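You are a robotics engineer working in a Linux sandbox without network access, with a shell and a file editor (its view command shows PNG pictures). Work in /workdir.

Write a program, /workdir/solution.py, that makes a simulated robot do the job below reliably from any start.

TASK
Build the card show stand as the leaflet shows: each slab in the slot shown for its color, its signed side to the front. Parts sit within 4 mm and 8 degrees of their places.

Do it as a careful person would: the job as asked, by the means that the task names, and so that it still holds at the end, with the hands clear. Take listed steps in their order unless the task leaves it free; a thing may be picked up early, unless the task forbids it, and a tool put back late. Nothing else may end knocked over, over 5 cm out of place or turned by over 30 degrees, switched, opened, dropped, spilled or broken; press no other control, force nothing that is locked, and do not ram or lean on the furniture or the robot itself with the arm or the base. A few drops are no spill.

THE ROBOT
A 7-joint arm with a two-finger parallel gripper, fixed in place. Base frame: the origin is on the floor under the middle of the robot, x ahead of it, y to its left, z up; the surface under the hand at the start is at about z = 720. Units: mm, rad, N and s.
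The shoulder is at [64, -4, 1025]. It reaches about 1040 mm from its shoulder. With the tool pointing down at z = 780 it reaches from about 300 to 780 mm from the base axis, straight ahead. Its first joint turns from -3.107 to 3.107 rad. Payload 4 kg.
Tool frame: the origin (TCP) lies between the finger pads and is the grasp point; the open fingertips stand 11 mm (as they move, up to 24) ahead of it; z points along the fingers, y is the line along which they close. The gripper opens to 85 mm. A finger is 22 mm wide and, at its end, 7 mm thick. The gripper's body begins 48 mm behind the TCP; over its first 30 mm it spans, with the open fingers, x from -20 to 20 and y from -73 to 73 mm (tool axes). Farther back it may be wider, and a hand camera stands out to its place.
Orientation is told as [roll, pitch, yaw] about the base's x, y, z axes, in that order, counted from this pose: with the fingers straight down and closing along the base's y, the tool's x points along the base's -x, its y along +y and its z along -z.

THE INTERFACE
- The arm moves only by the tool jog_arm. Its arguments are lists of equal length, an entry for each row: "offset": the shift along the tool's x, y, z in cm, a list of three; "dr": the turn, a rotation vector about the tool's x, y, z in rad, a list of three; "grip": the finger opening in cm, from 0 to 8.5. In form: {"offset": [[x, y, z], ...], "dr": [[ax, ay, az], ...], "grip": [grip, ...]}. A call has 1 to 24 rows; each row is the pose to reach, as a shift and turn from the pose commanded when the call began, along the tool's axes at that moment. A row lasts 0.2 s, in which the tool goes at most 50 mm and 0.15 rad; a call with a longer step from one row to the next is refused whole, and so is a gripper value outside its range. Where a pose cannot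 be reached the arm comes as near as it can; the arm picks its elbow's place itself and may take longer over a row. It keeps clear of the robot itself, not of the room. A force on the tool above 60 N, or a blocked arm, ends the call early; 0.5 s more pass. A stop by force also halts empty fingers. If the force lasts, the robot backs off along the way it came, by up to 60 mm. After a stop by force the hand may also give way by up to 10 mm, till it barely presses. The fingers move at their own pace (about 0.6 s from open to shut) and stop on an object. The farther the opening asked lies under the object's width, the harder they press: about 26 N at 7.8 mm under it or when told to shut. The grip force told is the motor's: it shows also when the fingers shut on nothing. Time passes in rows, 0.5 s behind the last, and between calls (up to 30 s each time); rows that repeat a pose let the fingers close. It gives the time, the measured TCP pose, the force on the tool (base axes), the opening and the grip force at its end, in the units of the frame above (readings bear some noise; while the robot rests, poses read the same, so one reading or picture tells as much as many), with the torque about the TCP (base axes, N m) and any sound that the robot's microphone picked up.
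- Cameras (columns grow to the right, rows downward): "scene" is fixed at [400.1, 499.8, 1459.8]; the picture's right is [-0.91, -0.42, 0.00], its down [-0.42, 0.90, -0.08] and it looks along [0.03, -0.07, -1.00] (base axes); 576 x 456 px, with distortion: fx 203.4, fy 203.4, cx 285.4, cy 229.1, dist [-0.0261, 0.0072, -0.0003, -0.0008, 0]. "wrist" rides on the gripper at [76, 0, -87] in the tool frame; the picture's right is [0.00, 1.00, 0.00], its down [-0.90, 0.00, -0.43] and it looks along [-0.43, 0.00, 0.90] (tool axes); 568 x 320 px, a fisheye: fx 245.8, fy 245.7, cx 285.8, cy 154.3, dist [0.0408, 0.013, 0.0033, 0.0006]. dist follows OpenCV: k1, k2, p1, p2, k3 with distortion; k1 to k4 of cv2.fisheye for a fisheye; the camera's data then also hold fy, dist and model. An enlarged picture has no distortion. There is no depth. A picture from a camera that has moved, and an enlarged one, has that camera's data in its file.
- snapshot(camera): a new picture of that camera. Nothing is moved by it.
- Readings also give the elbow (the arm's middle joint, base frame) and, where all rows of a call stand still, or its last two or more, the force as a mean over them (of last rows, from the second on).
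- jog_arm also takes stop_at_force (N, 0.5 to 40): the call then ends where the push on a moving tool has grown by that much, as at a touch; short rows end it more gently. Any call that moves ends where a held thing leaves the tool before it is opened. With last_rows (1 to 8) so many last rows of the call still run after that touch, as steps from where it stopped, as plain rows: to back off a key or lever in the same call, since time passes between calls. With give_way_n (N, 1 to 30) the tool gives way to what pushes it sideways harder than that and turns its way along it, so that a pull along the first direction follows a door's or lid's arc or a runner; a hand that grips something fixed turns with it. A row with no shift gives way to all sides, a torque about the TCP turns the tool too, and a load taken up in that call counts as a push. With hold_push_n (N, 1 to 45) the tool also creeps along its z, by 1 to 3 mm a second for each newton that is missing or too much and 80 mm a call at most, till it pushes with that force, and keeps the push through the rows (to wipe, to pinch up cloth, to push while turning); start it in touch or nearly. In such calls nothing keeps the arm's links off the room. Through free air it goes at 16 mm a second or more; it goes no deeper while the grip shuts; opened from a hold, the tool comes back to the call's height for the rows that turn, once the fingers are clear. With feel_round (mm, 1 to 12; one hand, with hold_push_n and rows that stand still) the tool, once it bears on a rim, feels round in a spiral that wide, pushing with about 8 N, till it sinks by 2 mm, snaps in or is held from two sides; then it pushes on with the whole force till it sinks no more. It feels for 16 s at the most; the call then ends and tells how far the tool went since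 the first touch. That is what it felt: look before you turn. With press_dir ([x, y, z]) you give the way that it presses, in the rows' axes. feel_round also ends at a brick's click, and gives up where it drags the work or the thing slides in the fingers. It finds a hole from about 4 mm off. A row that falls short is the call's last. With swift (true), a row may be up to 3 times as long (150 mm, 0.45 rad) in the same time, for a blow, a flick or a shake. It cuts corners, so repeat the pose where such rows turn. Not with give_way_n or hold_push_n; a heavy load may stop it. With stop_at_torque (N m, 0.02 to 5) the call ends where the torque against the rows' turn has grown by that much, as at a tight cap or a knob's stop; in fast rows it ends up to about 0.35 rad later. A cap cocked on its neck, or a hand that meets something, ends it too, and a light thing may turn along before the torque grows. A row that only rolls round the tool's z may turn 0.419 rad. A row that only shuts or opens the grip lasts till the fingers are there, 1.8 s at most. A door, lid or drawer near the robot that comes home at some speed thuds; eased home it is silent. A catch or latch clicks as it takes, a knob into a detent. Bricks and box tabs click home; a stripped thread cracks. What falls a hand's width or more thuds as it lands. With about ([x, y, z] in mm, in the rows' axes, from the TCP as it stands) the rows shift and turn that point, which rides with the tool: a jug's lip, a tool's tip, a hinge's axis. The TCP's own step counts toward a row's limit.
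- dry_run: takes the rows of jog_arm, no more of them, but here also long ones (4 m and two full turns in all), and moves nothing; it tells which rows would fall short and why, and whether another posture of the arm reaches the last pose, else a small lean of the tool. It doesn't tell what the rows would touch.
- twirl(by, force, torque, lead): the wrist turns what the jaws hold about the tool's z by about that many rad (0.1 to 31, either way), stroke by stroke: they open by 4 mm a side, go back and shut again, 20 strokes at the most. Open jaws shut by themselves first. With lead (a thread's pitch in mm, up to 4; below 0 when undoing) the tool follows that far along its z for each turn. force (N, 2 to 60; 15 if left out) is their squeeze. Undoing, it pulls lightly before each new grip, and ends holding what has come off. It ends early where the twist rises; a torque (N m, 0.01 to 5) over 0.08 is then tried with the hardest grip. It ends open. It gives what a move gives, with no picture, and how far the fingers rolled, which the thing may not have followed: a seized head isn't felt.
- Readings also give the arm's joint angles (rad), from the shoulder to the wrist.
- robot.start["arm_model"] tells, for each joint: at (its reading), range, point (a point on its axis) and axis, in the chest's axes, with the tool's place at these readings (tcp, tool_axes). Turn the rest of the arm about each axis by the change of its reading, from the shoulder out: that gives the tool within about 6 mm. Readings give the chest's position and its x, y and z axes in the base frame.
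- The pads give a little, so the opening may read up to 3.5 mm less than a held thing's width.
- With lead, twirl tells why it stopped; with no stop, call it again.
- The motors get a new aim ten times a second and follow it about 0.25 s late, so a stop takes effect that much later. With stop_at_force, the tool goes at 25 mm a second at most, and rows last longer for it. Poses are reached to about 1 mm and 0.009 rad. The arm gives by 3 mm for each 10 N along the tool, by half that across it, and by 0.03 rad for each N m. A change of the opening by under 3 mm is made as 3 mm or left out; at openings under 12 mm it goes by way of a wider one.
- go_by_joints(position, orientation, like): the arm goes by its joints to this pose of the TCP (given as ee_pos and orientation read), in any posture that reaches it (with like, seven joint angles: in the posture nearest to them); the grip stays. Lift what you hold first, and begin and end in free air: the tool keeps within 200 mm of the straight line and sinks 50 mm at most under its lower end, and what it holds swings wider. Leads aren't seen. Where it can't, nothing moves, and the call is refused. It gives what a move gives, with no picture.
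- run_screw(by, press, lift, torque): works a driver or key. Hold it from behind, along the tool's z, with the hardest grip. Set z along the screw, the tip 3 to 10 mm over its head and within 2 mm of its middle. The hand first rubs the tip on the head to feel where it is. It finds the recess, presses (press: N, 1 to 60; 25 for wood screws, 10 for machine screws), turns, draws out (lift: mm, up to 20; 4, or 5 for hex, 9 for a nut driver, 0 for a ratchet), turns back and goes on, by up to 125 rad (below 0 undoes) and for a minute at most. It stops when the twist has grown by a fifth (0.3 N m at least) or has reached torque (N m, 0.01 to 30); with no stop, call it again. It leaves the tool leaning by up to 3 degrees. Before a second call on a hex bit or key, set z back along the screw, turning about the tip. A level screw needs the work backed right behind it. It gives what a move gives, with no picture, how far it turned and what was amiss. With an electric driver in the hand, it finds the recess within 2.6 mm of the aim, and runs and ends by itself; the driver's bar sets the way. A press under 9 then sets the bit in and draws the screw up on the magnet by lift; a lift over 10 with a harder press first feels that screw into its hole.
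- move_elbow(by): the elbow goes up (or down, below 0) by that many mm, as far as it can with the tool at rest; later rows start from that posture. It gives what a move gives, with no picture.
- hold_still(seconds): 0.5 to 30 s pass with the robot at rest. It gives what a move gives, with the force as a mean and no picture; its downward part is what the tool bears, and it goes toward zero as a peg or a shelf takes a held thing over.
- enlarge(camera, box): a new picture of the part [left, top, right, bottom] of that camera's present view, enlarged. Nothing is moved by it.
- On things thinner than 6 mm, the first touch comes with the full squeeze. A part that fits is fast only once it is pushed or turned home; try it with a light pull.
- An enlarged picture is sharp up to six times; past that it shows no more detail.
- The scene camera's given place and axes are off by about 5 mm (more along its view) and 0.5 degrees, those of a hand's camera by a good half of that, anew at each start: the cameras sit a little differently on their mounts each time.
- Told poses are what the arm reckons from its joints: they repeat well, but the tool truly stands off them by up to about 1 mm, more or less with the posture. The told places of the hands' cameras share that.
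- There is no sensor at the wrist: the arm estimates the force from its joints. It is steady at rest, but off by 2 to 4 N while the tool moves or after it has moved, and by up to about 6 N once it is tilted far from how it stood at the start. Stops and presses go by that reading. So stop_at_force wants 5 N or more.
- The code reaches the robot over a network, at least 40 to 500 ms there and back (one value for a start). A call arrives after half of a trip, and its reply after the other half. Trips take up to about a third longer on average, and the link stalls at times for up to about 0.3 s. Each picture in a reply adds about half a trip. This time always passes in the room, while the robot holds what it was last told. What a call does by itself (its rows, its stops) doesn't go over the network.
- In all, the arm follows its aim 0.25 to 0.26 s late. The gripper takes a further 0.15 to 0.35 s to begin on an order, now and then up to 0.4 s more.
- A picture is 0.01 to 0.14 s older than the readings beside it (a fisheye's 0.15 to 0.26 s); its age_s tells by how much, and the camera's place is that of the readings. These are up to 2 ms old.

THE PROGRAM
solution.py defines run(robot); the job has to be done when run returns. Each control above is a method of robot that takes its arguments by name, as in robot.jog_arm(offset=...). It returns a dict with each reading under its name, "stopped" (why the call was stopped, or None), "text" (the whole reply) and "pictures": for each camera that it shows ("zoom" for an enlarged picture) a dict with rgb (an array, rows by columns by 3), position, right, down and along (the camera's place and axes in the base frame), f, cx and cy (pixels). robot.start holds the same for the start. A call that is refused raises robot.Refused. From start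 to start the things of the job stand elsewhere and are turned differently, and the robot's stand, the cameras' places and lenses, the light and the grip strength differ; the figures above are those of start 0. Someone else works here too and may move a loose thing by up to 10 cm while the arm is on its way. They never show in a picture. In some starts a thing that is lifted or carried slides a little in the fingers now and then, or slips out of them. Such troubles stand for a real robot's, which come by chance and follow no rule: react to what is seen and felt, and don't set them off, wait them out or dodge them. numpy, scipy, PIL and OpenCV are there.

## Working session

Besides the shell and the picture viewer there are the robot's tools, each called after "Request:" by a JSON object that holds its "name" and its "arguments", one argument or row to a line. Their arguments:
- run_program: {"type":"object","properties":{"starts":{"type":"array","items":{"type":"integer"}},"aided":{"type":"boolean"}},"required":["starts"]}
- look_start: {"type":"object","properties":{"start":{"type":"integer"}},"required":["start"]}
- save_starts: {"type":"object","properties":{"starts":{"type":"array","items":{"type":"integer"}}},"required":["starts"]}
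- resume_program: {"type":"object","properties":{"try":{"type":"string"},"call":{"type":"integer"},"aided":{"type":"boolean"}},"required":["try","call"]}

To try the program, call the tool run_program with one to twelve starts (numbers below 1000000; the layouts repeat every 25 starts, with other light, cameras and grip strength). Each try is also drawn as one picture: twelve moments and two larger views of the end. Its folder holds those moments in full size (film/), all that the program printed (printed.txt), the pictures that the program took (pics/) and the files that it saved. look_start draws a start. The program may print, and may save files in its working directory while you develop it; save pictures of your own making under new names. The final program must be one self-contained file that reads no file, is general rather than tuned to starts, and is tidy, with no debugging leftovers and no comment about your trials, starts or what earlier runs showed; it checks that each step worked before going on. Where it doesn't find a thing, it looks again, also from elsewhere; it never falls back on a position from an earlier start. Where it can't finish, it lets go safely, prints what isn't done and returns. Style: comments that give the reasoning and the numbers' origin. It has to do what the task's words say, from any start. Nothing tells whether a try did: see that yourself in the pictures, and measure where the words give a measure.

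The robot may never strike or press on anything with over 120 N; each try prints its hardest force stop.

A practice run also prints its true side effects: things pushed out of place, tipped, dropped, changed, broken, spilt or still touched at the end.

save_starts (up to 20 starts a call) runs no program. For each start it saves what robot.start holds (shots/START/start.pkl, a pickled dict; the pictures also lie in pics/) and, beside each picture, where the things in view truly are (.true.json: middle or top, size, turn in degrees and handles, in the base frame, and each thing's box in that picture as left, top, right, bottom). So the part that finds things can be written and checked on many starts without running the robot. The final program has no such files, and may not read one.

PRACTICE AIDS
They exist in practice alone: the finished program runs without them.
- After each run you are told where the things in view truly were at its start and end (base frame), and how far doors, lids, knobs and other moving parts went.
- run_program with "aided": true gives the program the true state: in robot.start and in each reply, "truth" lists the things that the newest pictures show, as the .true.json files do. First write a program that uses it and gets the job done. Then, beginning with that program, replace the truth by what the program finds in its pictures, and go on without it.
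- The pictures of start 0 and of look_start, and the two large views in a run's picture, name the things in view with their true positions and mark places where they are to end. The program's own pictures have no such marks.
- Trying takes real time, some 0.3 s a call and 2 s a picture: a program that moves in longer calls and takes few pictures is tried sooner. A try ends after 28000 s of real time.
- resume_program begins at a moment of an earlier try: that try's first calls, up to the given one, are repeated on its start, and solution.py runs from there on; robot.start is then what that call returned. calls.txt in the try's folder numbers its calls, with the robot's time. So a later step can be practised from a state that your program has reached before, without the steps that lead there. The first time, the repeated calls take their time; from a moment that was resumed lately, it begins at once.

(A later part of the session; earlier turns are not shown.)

Request:
{"name": "run_program", "arguments": {
  "starts": [25,26,27,28,29,30,31,32,33,34,35,36],
  "aided": true
}}

```text
start 25: the program ran to its end; ended at 145 s after 77 calls; force stops 0; side effects: none; picture: runs/016_start25/film.png
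truly, at the start (base frame, mm): display base middle [441.0, 252.0, 732.0], turned -41.0 degrees; short post middle [263.0, 536.0, 766.0], turned -52.0 degrees; short post middle [226.0, 583.0, 766.0], turned -52.0 degrees; slotted rail middle [139.0, 478.0, 751.0], turned -52.0 degrees; tall post middle [299.0, 488.0, 799.0], turned -52.0 degrees; tall post middle [189.0, 631.0, 799.0], turned -52.0 degrees; slotted rail middle [193.0, 520.0, 751.0], turned -52.0 degrees; autograph slab middle [635.0, -11.0, 794.0], turned -56.0 degrees; autograph slab middle [631.0, 111.0, 794.0], turned 124.0 degrees; autograph slab middle [581.0, -47.0, 794.0], turned 124.0 degrees; autograph slab middle [689.0, 25.0, 794.0], turned -56.0 degrees; autograph slab middle [523.0, 39.0, 794.0], turned -56.0 degrees; autograph slab middle [577.0, 75.0, 794.0], turned -56.0 degrees; foam block middle [192.0, 519.0, 730.0], turned -52.0 degrees
truly, at the end (base frame, mm): display base middle [441.0, 252.0, 732.0], turned -41.0 degrees; short post middle [263.0, 536.0, 766.0], turned -52.0 degrees; short post middle [226.0, 583.0, 766.0], turned -52.0 degrees; slotted rail middle [139.0, 478.0, 751.0], turned -52.0 degrees; tall post middle [405.0, 357.0, 754.0], turned -126.0 degrees; tall post middle [189.0, 631.0, 799.0], turned -52.0 degrees; slotted rail middle [193.0, 520.0, 751.0], turned -52.0 degrees; autograph slab middle [635.0, -11.0, 794.0], turned -56.0 degrees; autograph slab middle [631.0, 111.0, 794.0], turned 124.0 degrees; autograph slab middle [581.0, -47.0, 794.0], turned 124.0 degrees; autograph slab middle [689.0, 25.0, 794.0], turned -56.0 degrees; autograph slab middle [523.0, 39.0, 794.0], turned -56.0 degrees; autograph slab middle [577.0, 75.0, 794.0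], turned -56.0 degrees; foam block middle [192.0, 519.0, 730.0], turned -52.0 degrees; card show stand leaflet middle [761.0, 495.0, 853.0], turned -45.0 degrees; sorting block middle [606.0, 32.0, 734.0], turned -56.0 degrees
  145 #77 TROUBLE in see_built the left tall post is not in its place [np.float64(1.0), np.float64(0.18), np.float64(0.45)] w 33.9 F [0.2, -1.0, -0.2] 
ENDED the left tall post is not in its place
  145 #77 done, real 339 s, cpu 46 s

start 26: the program ran to its end; ended at 580 s after 299 calls; force stops 0; side effects: riser slab red was dropped, not set down; riser slab blue was dropped, not set down; riser slab purple was dropped, not set down; picture: runs/016_start26/film.png
truly, at the start (base frame, mm): display base middle [390.0, 351.0, 732.0], turned 118.0 degrees; short post middle [199.0, 616.0, 766.0], turned -44.0 degrees; short post middle [155.0, 657.0, 766.0], turned -44.0 degrees; slotted rail middle [85.0, 540.0, 751.0], turned -44.0 degrees; tall post middle [242.0, 574.0, 799.0], turned -44.0 degrees; tall post middle [112.0, 699.0, 799.0], turned -44.0 degrees; slotted rail middle [132.0, 590.0, 751.0], turned -44.0 degrees; autograph slab middle [591.0, 55.0, 794.0], turned -43.0 degrees; autograph slab middle [559.0, 173.0, 794.0], turned 137.0 degrees; autograph slab middle [546.0, 7.0, 794.0], turned 137.0 degrees; autograph slab middle [635.0, 102.0, 794.0], turned -43.0 degrees; autograph slab middle [471.0, 78.0, 794.0], turned -43.0 degrees; autograph slab middle [515.0, 126.0, 794.0], turned -43.0 degrees; foam block middle [131.0, 589.0, 730.0], turned -44.0 degrees
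truly, at the end (base frame, mm): display base middle [390.0, 351.0, 732.0], turned 118.0 degrees; short post middle [439.0, 260.0, 770.0], turned 29.0 degrees; short post middle [341.0, 442.0, 770.0], turned 119.0 degrees; slotted rail middle [339.0, 324.0, 870.0], turned -61.0 degrees; tall post middle [388.0, 233.0, 803.0], turned 29.0 degrees; tall post middle [289.0, 414.0, 803.0], turned 28.0 degrees; slotted rail middle [390.0, 351.0, 805.0], turned -62.0 degrees; autograph slab middle [522.0, 385.0, 738.0], turned 125.0 degrees; autograph slab middle [420.0, 418.0, 797.0], turned 119.0 degrees; autograph slab middle [545.0, 8.0, 794.0], turned 137.0 degrees; autograph slab middle [598.0, 337.0, 760.0], turned -156.0 degrees; autograph slab middle [360.0, 285.0, 934.0], turned 118.0 degrees; autograph slab middle [481.0, 134.0, 751.0], turned 32.0 degrees; card show stand leaflet middle [697.0, 515.0, 853.0], turned -42.0 degrees; foam block middle [131.0, 589.0, 730.0], turned -44.0 degrees; sorting block middle [553.0, 90.0, 734.0], turned -43.0 degrees
  580 #299 done, real 845 s, cpu 67 s

start 27: the program ran to its end; ended at 221 s after 94 calls; force stops 0; side effects: riser rail1 is still touched; picture: runs/016_start27/film.png
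truly, at the start (base frame, mm): display base middle [431.0, 270.0, 732.0], turned 141.0 degrees; short post middle [318.0, 532.0, 766.0], turned -41.0 degrees; short post middle [273.0, 572.0, 766.0], turned -41.0 degrees; slotted rail middle [208.0, 452.0, 751.0], turned -41.0 degrees; tall post middle [363.0, 492.0, 799.0], turned -41.0 degrees; tall post middle [228.0, 611.0, 799.0], turned -41.0 degrees; slotted rail middle [253.0, 503.0, 751.0], turned -41.0 degrees; autograph slab middle [739.0, 6.0, 794.0], turned -41.0 degrees; autograph slab middle [703.0, 124.0, 794.0], turned 139.0 degrees; autograph slab middle [696.0, -43.0, 794.0], turned 139.0 degrees; autograph slab middle [782.0, 55.0, 794.0], turned -41.0 degrees; autograph slab middle [618.0, 26.0, 794.0], turned -41.0 degrees; autograph slab middle [661.0, 75.0, 794.0], turned -41.0 degrees; foam block middle [252.0, 502.0, 730.0], turned -41.0 degrees
truly, at the end (base frame, mm): display base middle [431.0, 270.0, 732.0], turned 141.0 degrees; short post middle [318.0, 532.0, 766.0], turned -41.0 degrees; short post middle [273.0, 572.0, 766.0], turned -41.0 degrees; slotted rail middle [237.0, 450.0, 752.0], turned -41.0 degrees; tall post middle [474.0, 160.0, 803.0], turned 50.0 degrees; tall post middle [315.0, 290.0, 803.0], turned 51.0 degrees; slotted rail middle [253.0, 503.0, 751.0], turned -41.0 degrees; autograph slab middle [739.0, 6.0, 794.0], turned -41.0 degrees; autograph slab middle [703.0, 124.0, 794.0], turned 139.0 degrees; autograph slab middle [696.0, -43.0, 794.0], turned 139.0 degrees; autograph slab middle [782.0, 55.0, 794.0], turned -41.0 degrees; autograph slab middle [618.0, 26.0, 794.0], turned -41.0 degrees; autograph slab middle [661.0, 75.0, 794.0], turned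 -41.0 degrees; foam block middle [252.0, 502.0, 730.0], turned -41.0 degrees
  221 #94 TROUBLE in pick the fingers met something on the way to the top rail [] w 50.4 F [-2.8, 0.1, 2.0] stopped in row 12: the force on the tool
ENDED the fingers met something on the way to the top rail
  221 #94 done, real 395 s, cpu 45 s

start 28: the program ran to its end; ended at 3 s after 1 calls; force stops 0; side effects: none; picture: runs/016_start28/film.png
truly, at the start (base frame, mm): display base middle [411.0, 347.0, 732.0], turned -159.0 degrees; short post middle [274.0, 612.0, 766.0], turned -48.0 degrees; short post middle [234.0, 657.0, 766.0], turned -48.0 degrees; slotted rail middle [155.0, 546.0, 751.0], turned -48.0 degrees; tall post middle [314.0, 568.0, 799.0], turned -48.0 degrees; tall post middle [194.0, 702.0, 799.0], turned -48.0 degrees; slotted rail middle [205.0, 591.0, 751.0], turned -48.0 degrees; autograph slab middle [683.0, 0.0, 794.0], turned -53.0 degrees; autograph slab middle [672.0, 122.0, 794.0], turned 127.0 degrees; autograph slab middle [632.0, -40.0, 794.0], turned 127.0 degrees; autograph slab middle [735.0, 39.0, 794.0], turned -53.0 degrees; autograph slab middle [568.0, 43.0, 794.0], turned -53.0 degrees; autograph slab middle [620.0, 82.0, 794.0], turned -53.0 degrees; sorting block middle [652.0, 41.0, 734.0], turned -53.0 degrees
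truly, at the end (base frame, mm): display base middle [411.0, 347.0, 732.0], turned -159.0 degrees; short post middle [274.0, 612.0, 766.0], turned -48.0 degrees; short post middle [234.0, 657.0, 766.0], turned -48.0 degrees; slotted rail middle [155.0, 546.0, 751.0], turned -48.0 degrees; tall post middle [314.0, 568.0, 799.0], turned -48.0 degrees; tall post middle [194.0, 702.0, 799.0], turned -48.0 degrees; slotted rail middle [205.0, 591.0, 751.0], turned -48.0 degrees; autograph slab middle [683.0, 0.0, 794.0], turned -53.0 degrees; autograph slab middle [672.0, 122.0, 794.0], turned 127.0 degrees; autograph slab middle [632.0, -40.0, 794.0], turned 127.0 degrees; autograph slab middle [735.0, 39.0, 794.0], turned -53.0 degrees; autograph slab middle [568.0, 43.0, 794.0], turned -53.0 degrees; autograph slab middle [620.0, 82.0, 794.0], turned -53.0 degrees; sorting block middle [652.0, 41.0, 734.0], turned -53.0 degrees
    3 #1 TROUBLE in survey a move was cut short (out of reach) [] w 85.1 F [0.5, 1.1, 0.6] 
ENDED a move was cut short (out of reach)
    3 #1 done, real 3 s, cpu 0 s

start 29: the program ran to its end; ended at 320 s after 163 calls; force stops 0; side effects: none; picture: runs/016_start29/film.png
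truly, at the start (base frame, mm): display base middle [515.0, 371.0, 732.0], turned 78.0 degrees; short post middle [347.0, 655.0, 766.0], turned -40.0 degrees; short post middle [301.0, 693.0, 766.0], turned -40.0 degrees; slotted rail middle [239.0, 572.0, 751.0], turned -40.0 degrees; tall post middle [393.0, 616.0, 799.0], turned -40.0 degrees; tall post middle [255.0, 731.0, 799.0], turned -40.0 degrees; slotted rail middle [282.0, 624.0, 751.0], turned -40.0 degrees; autograph slab middle [779.0, 87.0, 794.0], turned -41.0 degrees; autograph slab middle [743.0, 205.0, 794.0], turned 139.0 degrees; autograph slab middle [736.0, 38.0, 794.0], turned 139.0 degrees; autograph slab middle [821.0, 136.0, 794.0], turned -41.0 degrees; autograph slab middle [658.0, 107.0, 794.0], turned -41.0 degrees; autograph slab middle [700.0, 156.0, 794.0], turned -41.0 degrees; foam block middle [282.0, 623.0, 730.0], turned -40.0 degrees
truly, at the end (base frame, mm): display base middle [515.0, 371.0, 732.0], turned 78.0 degrees; short post middle [494.0, 270.0, 770.0], turned -12.0 degrees; short post middle [537.0, 471.0, 770.0], turned 78.0 degrees; slotted rail middle [459.0, 383.0, 870.0], turned -102.0 degrees; tall post middle [437.0, 282.0, 803.0], turned -12.0 degrees; tall post middle [480.0, 484.0, 803.0], turned -12.0 degrees; slotted rail middle [286.0, 623.0, 751.0], turned -40.0 degrees; autograph slab middle [779.0, 87.0, 794.0], turned -41.0 degrees; autograph slab middle [743.0, 205.0, 794.0], turned 139.0 degrees; autograph slab middle [736.0, 38.0, 794.0], turned 139.0 degrees; autograph slab middle [821.0, 136.0, 794.0], turned -41.0 degrees; autograph slab middle [658.0, 107.0, 794.0], turned -41.0 degrees; autograph slab middle [700.0, 156.0, 794.0],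 turned -41.0 degrees; foam block middle [282.0, 623.0, 730.0], turned -40.0 degrees
  320 #163 TROUBLE in carry a move was cut short (stopped in row 7: the held thing left the tool; the commanded pose is now the measured one) [] w 14.7 F [1.0, 0.3, 0.0] stopped in row 7: the held thing left th
ENDED a move was cut short (stopped in row 7: the held thing left the tool; the commanded pose is now the measured one)
  320 #163 done, real 508 s, cpu 50 s

start 30: the program ran to its end; ended at 321 s after 145 calls; force stops 0; side effects: none; picture: runs/016_start30/film.png
truly, at the start (base frame, mm): display base middle [455.0, 338.0, 732.0], turned 163.0 degrees; short post middle [279.0, 594.0, 766.0], turned -43.0 degrees; short post middle [236.0, 635.0, 766.0], turned -43.0 degrees; slotted rail middle [167.0, 517.0, 751.0], turned -43.0 degrees; tall post middle [323.0, 553.0, 799.0], turned -43.0 degrees; tall post middle [192.0, 676.0, 799.0], turned -43.0 degrees; slotted rail middle [213.0, 567.0, 751.0], turned -43.0 degrees; autograph slab middle [687.0, 45.0, 794.0], turned -42.0 degrees; autograph slab middle [653.0, 163.0, 794.0], turned 138.0 degrees; autograph slab middle [644.0, -4.0, 794.0], turned 138.0 degrees; autograph slab middle [731.0, 93.0, 794.0], turned -42.0 degrees; autograph slab middle [566.0, 66.0, 794.0], turned -42.0 degrees; autograph slab middle [610.0, 114.0, 794.0], turned -42.0 degrees; sorting block middle [648.0, 80.0, 734.0], turned -42.0 degrees
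truly, at the end (base frame, mm): display base middle [455.0, 338.0, 732.0], turned 163.0 degrees; short post middle [554.0, 308.0, 770.0], turned 73.0 degrees; short post middle [357.0, 369.0, 770.0], turned -107.0 degrees; slotted rail middle [439.0, 283.0, 870.0], turned -17.0 degrees; tall post middle [537.0, 253.0, 803.0], turned 73.0 degrees; tall post middle [340.0, 313.0, 803.0], turned 73.0 degrees; slotted rail middle [373.0, 455.0, 755.0], turned -130.0 degrees; autograph slab middle [687.0, 45.0, 794.0], turned -42.0 degrees; autograph slab middle [653.0, 163.0, 794.0], turned 138.0 degrees; autograph slab middle [644.0, -4.0, 794.0], turned 138.0 degrees; autograph slab middle [731.0, 93.0, 794.0], turned -42.0 degrees; autograph slab middle [610.0, 114.0, 794.0], turned -42.0 degrees; foam block middle [212.0, 566.0, 730.0], turned -43.0 degrees
  321 #145 done, real 526 s, cpu 49 s

start 31: the program ran to its end; ended at 356 s after 154 calls; force stops 0; side effects: none; picture: runs/016_start31/film.png
truly, at the start (base frame, mm): display base middle [442.0, 325.0, 732.0], turned 138.0 degrees; short post middle [304.0, 631.0, 766.0], turned -32.0 degrees; short post middle [253.0, 662.0, 766.0], turned -32.0 degrees; slotted rail middle [208.0, 534.0, 751.0], turned -32.0 degrees; tall post middle [355.0, 599.0, 799.0], turned -32.0 degrees; tall post middle [202.0, 694.0, 799.0], turned -32.0 degrees; slotted rail middle [244.0, 591.0, 751.0], turned -32.0 degrees; autograph slab middle [688.0, 76.0, 794.0], turned -68.0 degrees; autograph slab middle [708.0, 197.0, 794.0], turned 112.0 degrees; autograph slab middle [628.0, 51.0, 794.0], turned 112.0 degrees; autograph slab middle [748.0, 101.0, 794.0], turned -68.0 degrees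; autograph slab middle [588.0, 147.0, 794.0], turned -68.0 degrees; autograph slab middle [648.0, 172.0, 794.0], turned -68.0 degrees; foam block middle [244.0, 591.0, 730.0], turned -32.0 degrees
truly, at the end (base frame, mm): display base middle [442.0, 326.0, 732.0], turned 138.0 degrees; short post middle [459.0, 332.0, 754.0], turned 151.0 degrees; short post middle [340.0, 609.0, 750.0], turned -38.0 degrees; slotted rail middle [403.0, 283.0, 870.0], turned -42.0 degrees; tall post middle [480.0, 214.0, 803.0], turned 48.0 degrees; tall post middle [326.0, 351.0, 803.0], turned 48.0 degrees; slotted rail middle [449.0, 331.0, 775.0], turned 138.0 degrees; autograph slab middle [688.0, 76.0, 794.0], turned -68.0 degrees; autograph slab middle [708.0, 197.0, 794.0], turned 112.0 degrees; autograph slab middle [628.0, 51.0, 794.0], turned 112.0 degrees; autograph slab middle [748.0, 101.0, 794.0], turned -68.0 degrees; autograph slab middle [588.0, 147.0, 794.0], turned -68.0 degrees; autograph slab middle [648.0, 172.0, 794.0], turned -68.0 degrees; foam block middle [244.0, 591.0, 730.0], turned -32.0 degrees
  355 #154 done, real 525 s, cpu 41 s

start 32: the program ran to its end; ended at 508 s after 278 calls; force stops 0; side effects: none; picture: runs/016_start32/film.png
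truly, at the start (base frame, mm): display base middle [556.0, 391.0, 732.0], turned -34.0 degrees; short post middle [362.0, 630.0, 766.0], turned -40.0 degrees; short post middle [316.0, 669.0, 766.0], turned -40.0 degrees; slotted rail middle [253.0, 548.0, 751.0], turned -40.0 degrees; tall post middle [407.0, 591.0, 799.0], turned -40.0 degrees; tall post middle [270.0, 707.0, 799.0], turned -40.0 degrees; slotted rail middle [297.0, 600.0, 751.0], turned -40.0 degrees; autograph slab middle [745.0, 119.0, 794.0], turned -39.0 degrees; autograph slab middle [704.0, 235.0, 794.0], turned 141.0 degrees; autograph slab middle [704.0, 69.0, 794.0], turned 141.0 degrees; autograph slab middle [785.0, 170.0, 794.0], turned -39.0 degrees; autograph slab middle [623.0, 134.0, 794.0], turned -39.0 degrees; autograph slab middle [664.0, 184.0, 794.0], turned -39.0 degrees; sorting block middle [704.0, 152.0, 734.0], turned -39.0 degrees
truly, at the end (base frame, mm): display base middle [556.0, 391.0, 732.0], turned -34.0 degrees; short post middle [470.0, 448.0, 770.0], turned -124.0 degrees; short post middle [641.0, 334.0, 770.0], turned -124.0 degrees; slotted rail middle [588.0, 440.0, 870.0], turned 146.0 degrees; tall post middle [503.0, 496.0, 803.0], turned -124.0 degrees; slotted rail middle [556.0, 391.0, 805.0], turned -34.0 degrees; autograph slab middle [647.0, 191.0, 751.0], turned 37.0 degrees; autograph slab middle [560.0, 319.0, 797.0], turned -34.0 degrees; autograph slab middle [519.0, 415.0, 869.0], turned -34.0 degrees; autograph slab middle [593.0, 367.0, 869.0], turned -34.0 degrees; autograph slab middle [621.0, 130.0, 794.0], turned -39.0 degrees; autograph slab middle [625.0, 416.0, 934.0], turned -34.0 degrees; sorting block middle [704.0,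 152.0, 734.0], turned -39.0 degrees; card show stand leaflet middle [789.0, 668.0, 853.0], turned -26.0 degrees; foam block middle [296.0, 599.0, 730.0], turned -40.0 degrees
  507 #278 done, real 738 s, cpu 57 s

start 33: the program ran to its end; ended at 183 s after 76 calls; force stops 0; side effects: none; picture: runs/016_start33/film.png
truly, at the start (base frame, mm): display base middle [445.0, 320.0, 732.0], turned -147.0 degrees; short post middle [274.0, 600.0, 766.0], turned -49.0 degrees; short post middle [235.0, 646.0, 766.0], turned -49.0 degrees; slotted rail middle [153.0, 536.0, 751.0], turned -49.0 degrees; tall post middle [313.0, 555.0, 799.0], turned -49.0 degrees; tall post middle [196.0, 691.0, 799.0], turned -49.0 degrees; slotted rail middle [205.0, 581.0, 751.0], turned -49.0 degrees; autograph slab middle [677.0, 37.0, 794.0], turned -42.0 degrees; autograph slab middle [642.0, 154.0, 794.0], turned 138.0 degrees; autograph slab middle [633.0, -12.0, 794.0], turned 138.0 degrees; autograph slab middle [720.0, 85.0, 794.0], turned -42.0 degrees; autograph slab middle [556.0, 57.0, 794.0], turned -42.0 degrees; autograph slab middle [599.0, 105.0, 794.0], turned -42.0 degrees; card show stand leaflet middle [670.0, 534.0, 853.0], turned -39.0 degrees; sorting block middle [638.0, 71.0, 734.0], turned -42.0 degrees
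truly, at the end (base frame, mm): display base middle [445.0, 320.0, 732.0], turned -147.0 degrees; short post middle [274.0, 600.0, 766.0], turned -49.0 degrees; short post middle [235.0, 646.0, 766.0], turned -49.0 degrees; slotted rail middle [184.0, 538.0, 751.0], turned -49.0 degrees; tall post middle [563.0, 329.0, 803.0], turned -146.0 degrees; tall post middle [391.0, 215.0, 803.0], turned 124.0 degrees; slotted rail middle [205.0, 581.0, 751.0], turned -49.0 degrees; autograph slab middle [677.0, 37.0, 794.0], turned -42.0 degrees; autograph slab middle [642.0, 154.0, 794.0], turned 138.0 degrees; autograph slab middle [633.0, -12.0, 794.0], turned 138.0 degrees; autograph slab middle [720.0, 85.0, 794.0], turned -42.0 degrees; autograph slab middle [556.0, 57.0, 794.0], turned -42.0 degrees; autograph slab middle [599.0, 105.0, 794.0], turned -42.0 degrees; foam block middle [204.0, 580.0, 730.0], turned -49.0 degrees
  182 #76 TROUBLE in see_loose the top rail is not where it was [np.float64(0.04), np.float64(0.24)] w 50.0 F [2.2, -0.6, 2.0] 
ENDED the top rail is not where it was
  182 #76 done, real 341 s, cpu 36 s

start 34: the program ran to its end; ended at 292 s after 148 calls; force stops 0; side effects: none; picture: runs/016_start34/film.png
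truly, at the start (base frame, mm): display base middle [439.0, 334.0, 732.0], turned -61.0 degrees; short post middle [278.0, 600.0, 766.0], turned -49.0 degrees; short post middle [239.0, 646.0, 766.0], turned -49.0 degrees; slotted rail middle [158.0, 537.0, 751.0], turned -49.0 degrees; tall post middle [317.0, 555.0, 799.0], turned -49.0 degrees; tall post middle [200.0, 691.0, 799.0], turned -49.0 degrees; slotted rail middle [209.0, 581.0, 751.0], turned -49.0 degrees; autograph slab middle [666.0, 11.0, 794.0], turned -65.0 degrees; autograph slab middle [682.0, 133.0, 794.0], turned 115.0 degrees; autograph slab middle [607.0, -16.0, 794.0], turned 115.0 degrees; autograph slab middle [725.0, 39.0, 794.0], turned -65.0 degrees; autograph slab middle [564.0, 79.0, 794.0], turned -65.0 degrees; autograph slab middle [623.0, 106.0, 794.0], turned -65.0 degrees; sorting block middle [644.0, 59.0, 734.0], turned -65.0 degrees
truly, at the end (base frame, mm): display base middle [439.0, 334.0, 732.0], turned -61.0 degrees; short post middle [388.0, 424.0, 770.0], turned -151.0 degrees; short post middle [490.0, 244.0, 770.0], turned -61.0 degrees; slotted rail middle [489.0, 362.0, 870.0], turned 119.0 degrees; tall post middle [439.0, 452.0, 803.0], turned -151.0 degrees; tall post middle [540.0, 272.0, 803.0], turned -151.0 degrees; slotted rail middle [210.0, 581.0, 751.0], turned -49.0 degrees; autograph slab middle [666.0, 11.0, 794.0], turned -65.0 degrees; autograph slab middle [682.0, 133.0, 794.0], turned 115.0 degrees; autograph slab middle [607.0, -16.0, 794.0], turned 115.0 degrees; autograph slab middle [725.0, 39.0, 794.0], turned -65.0 degrees; autograph slab middle [564.0, 79.0, 794.0], turned -65.0 degrees; autograph slab middle [623.0, 106.0, 794.0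], turned -65.0 degrees; foam block middle [209.0, 580.0, 730.0], turned -49.0 degrees
  292 #148 TROUBLE in pick the middle rail does not come out [] w 19.7 F [0.2, 0.0, -2.6] stopped in row 7: the held thing left th
ENDED the middle rail does not come out
  292 #148 done, real 467 s, cpu 46 s

start 35: the program ran to its end; ended at 554 s after 291 calls; force stops 0; side effects: riser slab yellow is still touched; picture: runs/016_start35/film.png
truly, at the start (base frame, mm): display base middle [437.0, 305.0, 732.0], turned -42.0 degrees; short post middle [273.0, 591.0, 766.0], turned -48.0 degrees; short post middle [233.0, 636.0, 766.0], turned -48.0 degrees; slotted rail middle [154.0, 524.0, 751.0], turned -48.0 degrees; tall post middle [313.0, 546.0, 799.0], turned -48.0 degrees; tall post middle [193.0, 680.0, 799.0], turned -48.0 degrees; slotted rail middle [204.0, 570.0, 751.0], turned -48.0 degrees; autograph slab middle [685.0, 60.0, 794.0], turned -39.0 degrees; autograph slab middle [646.0, 177.0, 794.0], turned 141.0 degrees; autograph slab middle [644.0, 10.0, 794.0], turned 141.0 degrees; autograph slab middle [726.0, 111.0, 794.0], turned -39.0 degrees; autograph slab middle [563.0, 76.0, 794.0], turned -39.0 degrees; autograph slab middle [605.0, 127.0, 794.0], turned -39.0 degrees; sorting block middle [645.0, 94.0, 734.0], turned -39.0 degrees
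truly, at the end (base frame, mm): display base middle [437.0, 305.0, 732.0], turned -42.0 degrees; short post middle [361.0, 374.0, 770.0], turned -132.0 degrees; short post middle [514.0, 236.0, 770.0], turned -42.0 degrees; slotted rail middle [475.0, 348.0, 870.0], turned 138.0 degrees; tall post middle [399.0, 417.0, 803.0], turned -132.0 degrees; tall post middle [553.0, 280.0, 803.0], turned -132.0 degrees; slotted rail middle [437.0, 305.0, 805.0], turned 138.0 degrees; autograph slab middle [366.0, 292.0, 797.0], turned -42.0 degrees; autograph slab middle [157.0, -33.0, 84.0], turned -18.0 degrees; autograph slab middle [405.0, 334.0, 869.0], turned -42.0 degrees; autograph slab middle [467.0, 272.0, 869.0], turned -42.0 degrees; autograph slab middle [443.0, 378.0, 934.0], turned -42.0 degrees; autograph slab middle [455.0, 492.0, 723.0], turned 34.0 degrees; card show stand leaflet middle [700.0, 510.0, 853.0], turned -51.0 degrees
  554 #291 done, real 828 s, cpu 67 s

start 36: the program ran to its end; ended at 142 s after 54 calls; force stops 0; side effects: none; picture: runs/016_start36/film.png
truly, at the start (base frame, mm): display base middle [424.0, 350.0, 732.0], turned -99.0 degrees; short post middle [280.0, 588.0, 766.0], turned -48.0 degrees; short post middle [240.0, 633.0, 766.0], turned -48.0 degrees; slotted rail middle [161.0, 522.0, 751.0], turned -48.0 degrees; tall post middle [320.0, 544.0, 799.0], turned -48.0 degrees; tall post middle [200.0, 678.0, 799.0], turned -48.0 degrees; slotted rail middle [212.0, 567.0, 751.0], turned -48.0 degrees; autograph slab middle [624.0, 52.0, 794.0], turned -46.0 degrees; autograph slab middle [598.0, 172.0, 794.0], turned 134.0 degrees; autograph slab middle [577.0, 7.0, 794.0], turned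 134.0 degrees; autograph slab middle [671.0, 97.0, 794.0], turned -46.0 degrees; autograph slab middle [505.0, 82.0, 794.0], turned -46.0 degrees; autograph slab middle [552.0, 127.0, 794.0], turned -46.0 degrees; sorting block middle [588.0, 90.0, 734.0], turned -46.0 degrees
truly, at the end (base frame, mm): display base middle [424.0, 350.0, 732.0], turned -99.0 degrees; short post middle [280.0, 588.0, 766.0], turned -48.0 degrees; short post middle [240.0, 633.0, 766.0], turned -48.0 degrees; slotted rail middle [161.0, 522.0, 751.0], turned -48.0 degrees; tall post middle [555.0, 465.0, 730.0], turned -111.0 degrees; tall post middle [200.0, 678.0, 799.0], turned -48.0 degrees; slotted rail middle [212.0, 567.0, 751.0], turned -48.0 degrees; autograph slab middle [624.0, 52.0, 794.0], turned -46.0 degrees; autograph slab middle [598.0, 172.0, 794.0], turned 134.0 degrees; autograph slab middle [577.0, 7.0, 794.0], turned 134.0 degrees; autograph slab middle [671.0, 97.0, 794.0], turned -46.0 degrees; autograph slab middle [505.0, 82.0, 794.0], turned -46.0 degrees; autograph slab middle [552.0, 127.0, 794.0], turned -46.0 degrees; foam block middle [211.0, 567.0, 730.0], turned -48.0 degrees
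  142 #54 TROUBLE in pick a move was cut short (out of reach) [] w 40.0 F [-0.8, -1.3, 1.6] 
ENDED a move was cut short (out of reach)
  142 #54 done, real 265 s, cpu 40 s
```

```bash
cd /workdir && ls && wc -l src/*.py && cat src/a_geom.py src/b_parts.py
```

```text
Z0.pkl
build.py
cal0.npy
cal0.py
cal1.py
cam.py
dev_drop.py
dev_extra.py
dev_log.py
dev_overlay.py
dev_trace.py
held.pkl
lib.py
meas.py
mk.sh
montage.py
mot.py
pics
runs
shots
solution.py
src
src_v1
start0
t1.py
t10.py
t11.py
t12.py
t13.py
t14.py
t15.py
t16.py
t17.py
t18.py
t19.py
t2.py
t20.py
t3.py
t4.py
t5.py
t6.py
t7.py
t8.py
t9.py
truthsum.py
x1.py
  212 src/a_geom.py
  172 src/b_parts.py
  425 src/c_vision.py
  211 src/d_motion.py
  178 src/e_plan.py
  357 src/f_build.py
 1555 total
"""Builds the card show stand from its kit, in the order of the leaflet.

Every part is a small box model. The models are laid over the cameras' pictures
to find the parts, to see how they sit in the fingers and to check them once they
are in place; the same boxes tell whether a grasp or a path is clear.
Units are mm, rad and N. A pose is a 4 x 4 matrix.
"""
import functools
import itertools

import cv2
import numpy as np
from scipy.ndimage import gaussian_filter1d, map_coordinates
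from scipy.spatial.transform import Rotation

# ----------------------------------------------------------------------------
# Poses
# ----------------------------------------------------------------------------
X, Y, Z = np.eye(3)
inv = np.linalg.inv
norm = np.linalg.norm


def frame(at=(0, 0, 0), turn=(0, 0, 0)):
    """The pose with this origin and this rotation vector."""
    pose = np.eye(4)
    pose[:3, :3] = Rotation.from_rotvec(np.array(turn, float)).as_matrix()
    pose[:3, 3] = at
    return pose


def put(pose, points):
    """Points given in a pose's axes, in its parent's axes."""
    return np.asarray(points, float) @ pose[:3, :3].T + pose[:3, 3]


def shifted(pose, by):
    return frame(by) @ pose


def turned(pose, turn, about):
    """The pose after a turn about a point, both given in the parent's axes."""
    return frame(about, turn) @ frame(-np.asarray(about, float)) @ pose


def turn_of(pose):
    return Rotation.from_matrix(pose[:3, :3]).as_rotvec()


def heading(vector):
    return np.arctan2(vector[1], vector[0])


def wrap(angle):
    return (angle + np.pi) % (2 * np.pi) - np.pi


def unit(vectors):
    return vectors / (norm(vectors, axis=-1, keepdims=True) + 1e-12)


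def between(a, b, share):
    """The pose that share of the way from a to b."""
    step = inv(a) @ b
    return a @ frame(step[:3, 3] * share, turn_of(step) * share)


# ----------------------------------------------------------------------------
# Solids made of boxes
# ----------------------------------------------------------------------------
class Solid:
    """A set of boxes, each a pose and three half sizes."""

    def __init__(self, boxes=()):
        self.poses = np.array([b[0] for b in boxes], float).reshape(-1, 4, 4)
        self.halves = np.array([b[1] for b in boxes], float).reshape(-1, 3)
        self._dots = None

    def at(self, pose):
        moved = Solid(list(zip(pose @ self.poses, self.halves)))
        if self._dots is not None:
            moved._dots = put(pose, self._dots)
        return moved

    def __add__(self, other):
        both = Solid(list(zip(self.poses, self.halves)) + list(zip(other.poses, other.halves)))
        both._dots = np.vstack([self.dots(), other.dots()])
        return both

    def dots(self):
        """Points along all edges: boxes first touch with a corner or an edge."""
        if self._dots is None:
            found = [np.zeros((0, 3))]
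            for pose, half in zip(self.poses, self.halves):
                gap = 3.0 if half.min() < 16 else 8.0
                for axis in range(3):
                    count = int(np.ceil(2 * half[axis] / gap)) + 1
                    for signs in itertools.product((-1, 1), repeat=2):
                        line = np.tile(np.insert(signs, axis, 0) * half, (count, 1))
                        line[:, axis] = np.linspace(-half[axis], half[axis], count)
                        found.append(put(pose, line))
            self._dots = np.vstack(found)
        return self._dots

    def local(self, points):
        """The points in every box's own axes: boxes x points x 3."""
        return (points[None] - self.poses[:, None, :3, 3]) @ self.poses[:, :3, :3]

    def distance(self, points):
        """From each point to the nearest box; below 0 inside."""
        if not len(self.halves) or not len(points):
            return np.full(len(points), np.inf)
        out = np.abs(self.local(points)) - self.halves[:, None]
        return (norm(np.maximum(out, 0), axis=2) + np.minimum(out.max(2), 0)).min(0)

    def near(self, low, high):
        """Those of the boxes that reach into this upright block of space."""
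        span = np.einsum("bij,bj->bi", np.abs(self.poses[:, :3, :3]), self.halves)
        middle = self.poses[:, :3, 3]
        keep = np.all((middle + span > low) & (middle - span < high), axis=1)
        return Solid(list(zip(self.poses[keep], self.halves[keep])))

    def gap(self, other, enough=30.0):
        """The clearance between two solids, counted up to `enough`."""
        least = enough
        for a, b in ((self, other), (other, self)):
            dots = np.ascontiguousarray(a.dots().T)
            if not dots.size:
                break
            b = b.near(dots.min(1) - enough, dots.max(1) + enough)
            for pose, half in zip(b.poses, b.halves):
                out = np.abs(pose[:3, :3].T @ (dots - pose[:3, 3:])) - half[:, None]
                most = out.max(0)
                close = most < max(least, 0)
                if close.any():
                    apart = norm(np.maximum(out[:, close], 0), axis=0) + np.minimum(most[close], 0)
                    least = min(least, apart.min())
            if not len(b.halves):
                break
        return least

    def hides(self, eye, points, grow=0.0):
        """Which points lie behind a box, seen from the eye."""
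        if not len(self.halves) or not len(points):
            return np.zeros(len(points), bool)
        start = self.local(eye[None])
        way = self.local(points) - start + 1e-9
        half = self.halves[:, None] + grow
        a, b = (-half - start) / way, (half - start) / way
        enter, leave = np.minimum(a, b).max(2), np.maximum(a, b).min(2)
        return ((enter < leave) & (enter < 1) & (leave > 0)).any(0)


def box(x, y, z):
    """An upright box from three ranges; a single number stands for +- that much."""
    low, high = np.array([(-r, r) if np.isscalar(r) else r for r in (x, y, z)], float).T
    return frame((low + high) / 2), (high - low) / 2


# ----------------------------------------------------------------------------
# The hand
# ----------------------------------------------------------------------------
CAMERA_AT = np.array([76.0, 0.0, -87.0])      # in the tool's axes, as specified
FULL_OPEN = 85.0


def linkage(width):
    """Fingertip z and the (y, z) of a finger's joints at this opening.

    Each finger rides on a parallelogram. Its link lengths give the specified
    outline: tips 11 mm (open) to 24 mm (shut) ahead of the TCP, y up to 73 mm.
    """
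    inward = (FULL_OPEN - width) / 2
    forward = np.sqrt(57.5 ** 2 - (37 - inward) ** 2) - 44
    swing = np.arctan2(37, 44) - np.arctan2(37 - inward, 44 + forward)
    knuckle = (30.6 + 31.7 * np.cos(swing - 0.117), -83.5 + 31.7 * np.sin(swing - 0.117))
    outer = (68.2 - inward, forward - 40.0)
    inner = (50.2 - inward, forward - 33.5)
    return 11.0 + forward, knuckle, outer, inner


def link(a, b, side, half_x, radius):
    """The box round a link from a to b. Its ends are round, so they count half."""
    a, b = np.array([0, side * a[0], a[1]]), np.array([0, side * b[0], b[1]])
    lean = np.arctan2(-(b - a)[1], (b - a)[2])
    return frame((a + b) / 2, X * lean), (half_x, radius, norm(b - a) / 2 + radius / 2)


_hands = {}


def hand(width):
    """The gripper, its camera and the wrist, in the tool's axes."""
    width = int(round(np.clip(width, 0, FULL_OPEN)))
    if width not in _hands:
        tip, knuckle, outer, inner = linkage(width)
        # Measured on side views: palm, body, wrist, the camera with its bracket,
        # the wrist's own camera housing and the plug box on the far side.
        boxes = [box(15, 22, (-66, -48)), box(16, 42, (-96, -66)), box(37, 38, (-150, -96)),
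                 box(46, 46, (-330, -150)), box((62, 98), 18, (-116, -80)),
                 box((30, 66), 8, (-127, -100)), box((30, 82), 52, (-190, -130)),
                 box((-55, -30), 19, (-122, -80))]
        for side in (-1, 1):
            pad = sorted((side * width / 2, side * (width / 2 + 7)))
            back = sorted((side * (width / 2 + 7), side * (width / 2 + 13.5)))
            boxes += [box(11, pad, (tip - 37.5, tip)), box(7.5, back, (tip - 42, tip - 6)),
                      link(inner, outer, side, 13.5, 6), link(outer, knuckle, side, 13.5, 6),
                      link(knuckle, (30.6, -83.5), side, 13.5, 6),
                      link(inner, (13.2, -77.5), side, 19.5, 6)]
        _hands[width] = Solid(boxes)
        _hands[width].dots()
    return _hands[width]


# ----------------------------------------------------------------------------
# The kit. Sizes were measured with the hand camera. In every part x runs along
# the stand, y from its front to its back and z up.
# ----------------------------------------------------------------------------
TABLE = 720.0
BASE_TOP, FOAM_TOP, RACK_FLOOR = TABLE + 24, TABLE + 20, TABLE + 6
POST_X, SLOT_X, ROW = 103.0, 44.0, 58.0       # holes and slots from the middle; row pitch
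TALL, SHORT = 115.0, 50.0                     # posts, from shoulder to shoulder
FOOT, TENON, CHAMFER = 15.0, 18.0, 1.2        # their lower and upper tenons
RAIL_HIGH, SLOT_DEEP, SLAB_HIGH, CAP = 22.0, 15.0, 136.0, 28.0
SLOT = (81.5, 7.5)

# Hues in degrees, with the table's wood balanced to TABLE_RGB, and how far they stray.
TABLE_RGB = np.array([200.0, 172.0, 120.0])
HUES = {"red": (354, 13), "orange": (24, 11), "yellow": (50, 11), "green": (135, 35),
        "blue": (220, 20), "purple": (272, 25), "walnut": (13, 13), "oak": (37, 14)}


class Shape:
    """A kind of part: the room that it takes and the edges that a camera can see."""

    def __init__(self, kind, colour, width=0.0, depth=0.0, tip=0.0):
        """width: between the fingers. depth: of its joint. tip: the z that enters first."""
        self.kind, self.colour = kind, colour
        self.width, self.depth, self.tip = width, depth, Z * tip
        self.boxes, self.opaque, self.samples = [], [], []

    def edge(self, a, b, first, second, gap, radius=0.0, rim=False, faint=False):
        """Samples along an edge; first and second are the normals of its faces."""
        count = max(4, int(norm(b - a) / gap))
        margin = min(0.2, 2.5 / norm(b - a))
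        number = len(self.samples)
        for share in np.linspace(margin, 1 - margin, count):
            self.samples.append([*(a + (b - a) * share), *unit(b - a), *first, *second,
                                 radius, rim, faint, number])

    def block(self, x, y, z, gap, radius=0.0, skip=(), faint=False):
        """Adds a box. Edges of the faces in skip, as (axis, sign), adjoin another box."""
        pose, half = box(x, y, z)
        self.boxes.append((pose, half))
        if not faint:
            self.opaque.append((pose, half - 0.3 * radius - 0.15))
        axes = np.eye(3)
        for along in range(3):
            i, j = [k for k in range(3) if k != along]
            for si, sj in itertools.product((-1, 1), repeat=2):
                if (i, si) not in skip and (j, sj) not in skip:
                    middle = pose[:3, 3] + si * half[i] * axes[i] + sj * half[j] * axes[j]
                    reach = half[along] * axes[along]
                    self.edge(middle - reach, middle + reach, si * axes[i], sj * axes[j],
                              gap, radius, faint=faint)
        return self

    def hole(self, x, y, z, size, face=Z):
        """Adds the rim of a hole, which shows as a step into the dark."""
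        middle = np.array([x, y, z], float)
        for out, along, far, long in ((X, Y, *size), (Y, X, *size[::-1])):
            for sign in (-1, 1):
                side = middle + sign * out * far / 2
                self.edge(side - along * long / 2, side + along * long / 2, face, -sign * out,
                          5.0, rim=True)
        return self

    def done(self):
        table = np.array(self.samples, float)
        self.point, self.tangent, self.first, self.second = np.split(table[:, :12], 4, axis=1)
        self.radius, self.rim, self.faint = table[:, 12], table[:, 13] > 0, table[:, 14] > 0
        self.edge_number = table[:, 15].astype(int)
        self.solid, self.body = Solid(self.boxes), Solid(self.opaque)
        dots = self.solid.dots()
        self.low, self.high = dots.min(0), dots.max(0)
        self.middle = (self.low + self.high) / 2
        return self


def base_shape():
    """Origin: the middle of its top."""
    shape = Shape("base", "walnut").block(125, 85, (-24, 0), 9, skip=[(2, -1)])
    for side in (-1, 1):
        shape.hole(side * SLOT_X, -ROW, 0, SLOT)
        for y in (0, ROW):
            shape.hole(side * POST_X, y, 0, (12.7, 12.7))
    return shape.done()


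def post_shape(length):
    """Origin: the middle of its lower shoulder. A tenon's outline ends at its chamfer."""
    shape = Shape("post", "oak", 20, FOOT, -FOOT).block(10, 10, (0, length), 3, radius=1.0)
    shape.block(4, 4, (length, length + TENON - CHAMFER), 2.5, skip=[(2, -1)])
    return shape.block(6, 6, (CHAMFER - FOOT, 0), 2.5, skip=[(2, 1)]).done()


def rail_shape():
    """Origin: the middle of its underside. The end holes go right through."""
    shape = Shape("rail", "walnut", 30, TENON).block(119, 15, (0, RAIL_HIGH), 6)
    for side in (-1, 1):
        shape.hole(side * SLOT_X, 0, RAIL_HIGH, SLOT)
        shape.hole(side * POST_X, 0, RAIL_HIGH, (8.8, 8.8))
        shape.hole(side * POST_X, 0, 0, (8.8, 8.8), face=-Z)
    return shape.done()


def slab_shape(colour):
    """Origin: the middle of its foot. A clear case under a coloured cap; signed side -y."""
    shape = Shape("slab", colour, 6.5, SLOT_DEEP)
    shape.block(40, 3.2, (SLAB_HIGH - CAP, SLAB_HIGH), 3, radius=0.8)
    return shape.block(40, 3, (0, SLAB_HIGH - CAP), 8, skip=[(2, 1)], faint=True).done()


def assembly(members):
    """One shape out of several, each with its pose in the whole."""
    shape = Shape("base", "walnut")
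    for member, pose in members:
        shape.boxes += [(pose @ p, half) for p, half in member.boxes]
        shape.opaque += [(pose @ p, half) for p, half in member.opaque]
        table = np.array(member.samples, float)
        table[:, :12] = (table[:, :12].reshape(-1, 4, 3) @ pose[:3, :3].T).reshape(-1, 12)
        table[:, :3] += pose[:3, 3]
        table[:, 15] += len(shape.samples)
        shape.samples += table.tolist()
    return shape.done()


def upright(pose):
    return pose[2, 2] > 0.9


def holder(shape, pose):
    """What hides the foot of a standing post or slab, in the part's axes."""
    if shape.kind == "post" and upright(pose):
        return Solid([box(15, 15, (-20, -0.3))])
    if shape.kind == "slab" and upright(pose):
        return Solid([box(45, 8, (-2, 22))])
    return Solid()


class Part:
    """One thing of the kit. place: where it belongs, in the base's axes."""

    def __init__(self, name, shape, place, carrier=None):
        self.name, self.shape, self.place, self.carrier = name, shape, frame(place), carrier
        self.pose = None          # where it was last seen
        self.built = False
        self.side_known = shape.kind != "slab"

    def solid(self):
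        return self.shape.solid.at(self.pose)

    def target(self):
        """Where it belongs in the room, going by the part that carries it."""
        return self.carrier.pose @ inv(self.carrier.place) @ self.place


def kit():
    """The base, and the other parts in the order of the leaflet's steps."""
    base = Part("base", base_shape(), (0, 0, 0))
    parts, carriers = [], []
    for size, level, length, y in (("tall", "top", TALL, ROW), ("short", "middle", SHORT, 0)):
        post = post_shape(length)
        parts += [Part(f"{side} {size} post", post, (x, y, 0), base)
                  for side, x in (("left", -POST_X), ("right", POST_X))]
        parts.append(Part(f"{level} rail", parts[2].shape if carriers else rail_shape(),
                          (0, y, length), base))
        carriers.append((parts[-1], y, length + RAIL_HIGH))
    # The leaflet's colour key, from the back row to the front row, left to right.
    key = (("orange", "purple"), ("green", "blue"), ("red", "yellow"))
    for colours, (carrier, y, top) in zip(key, carriers + [(base, -ROW, 0)]):
        parts += [Part(f"{colour} slab", slab_shape(colour), (x, y, top - SLOT_DEEP), carrier)
                  for colour, x in zip(colours, (-SLOT_X, SLOT_X))]
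    return base, parts
```

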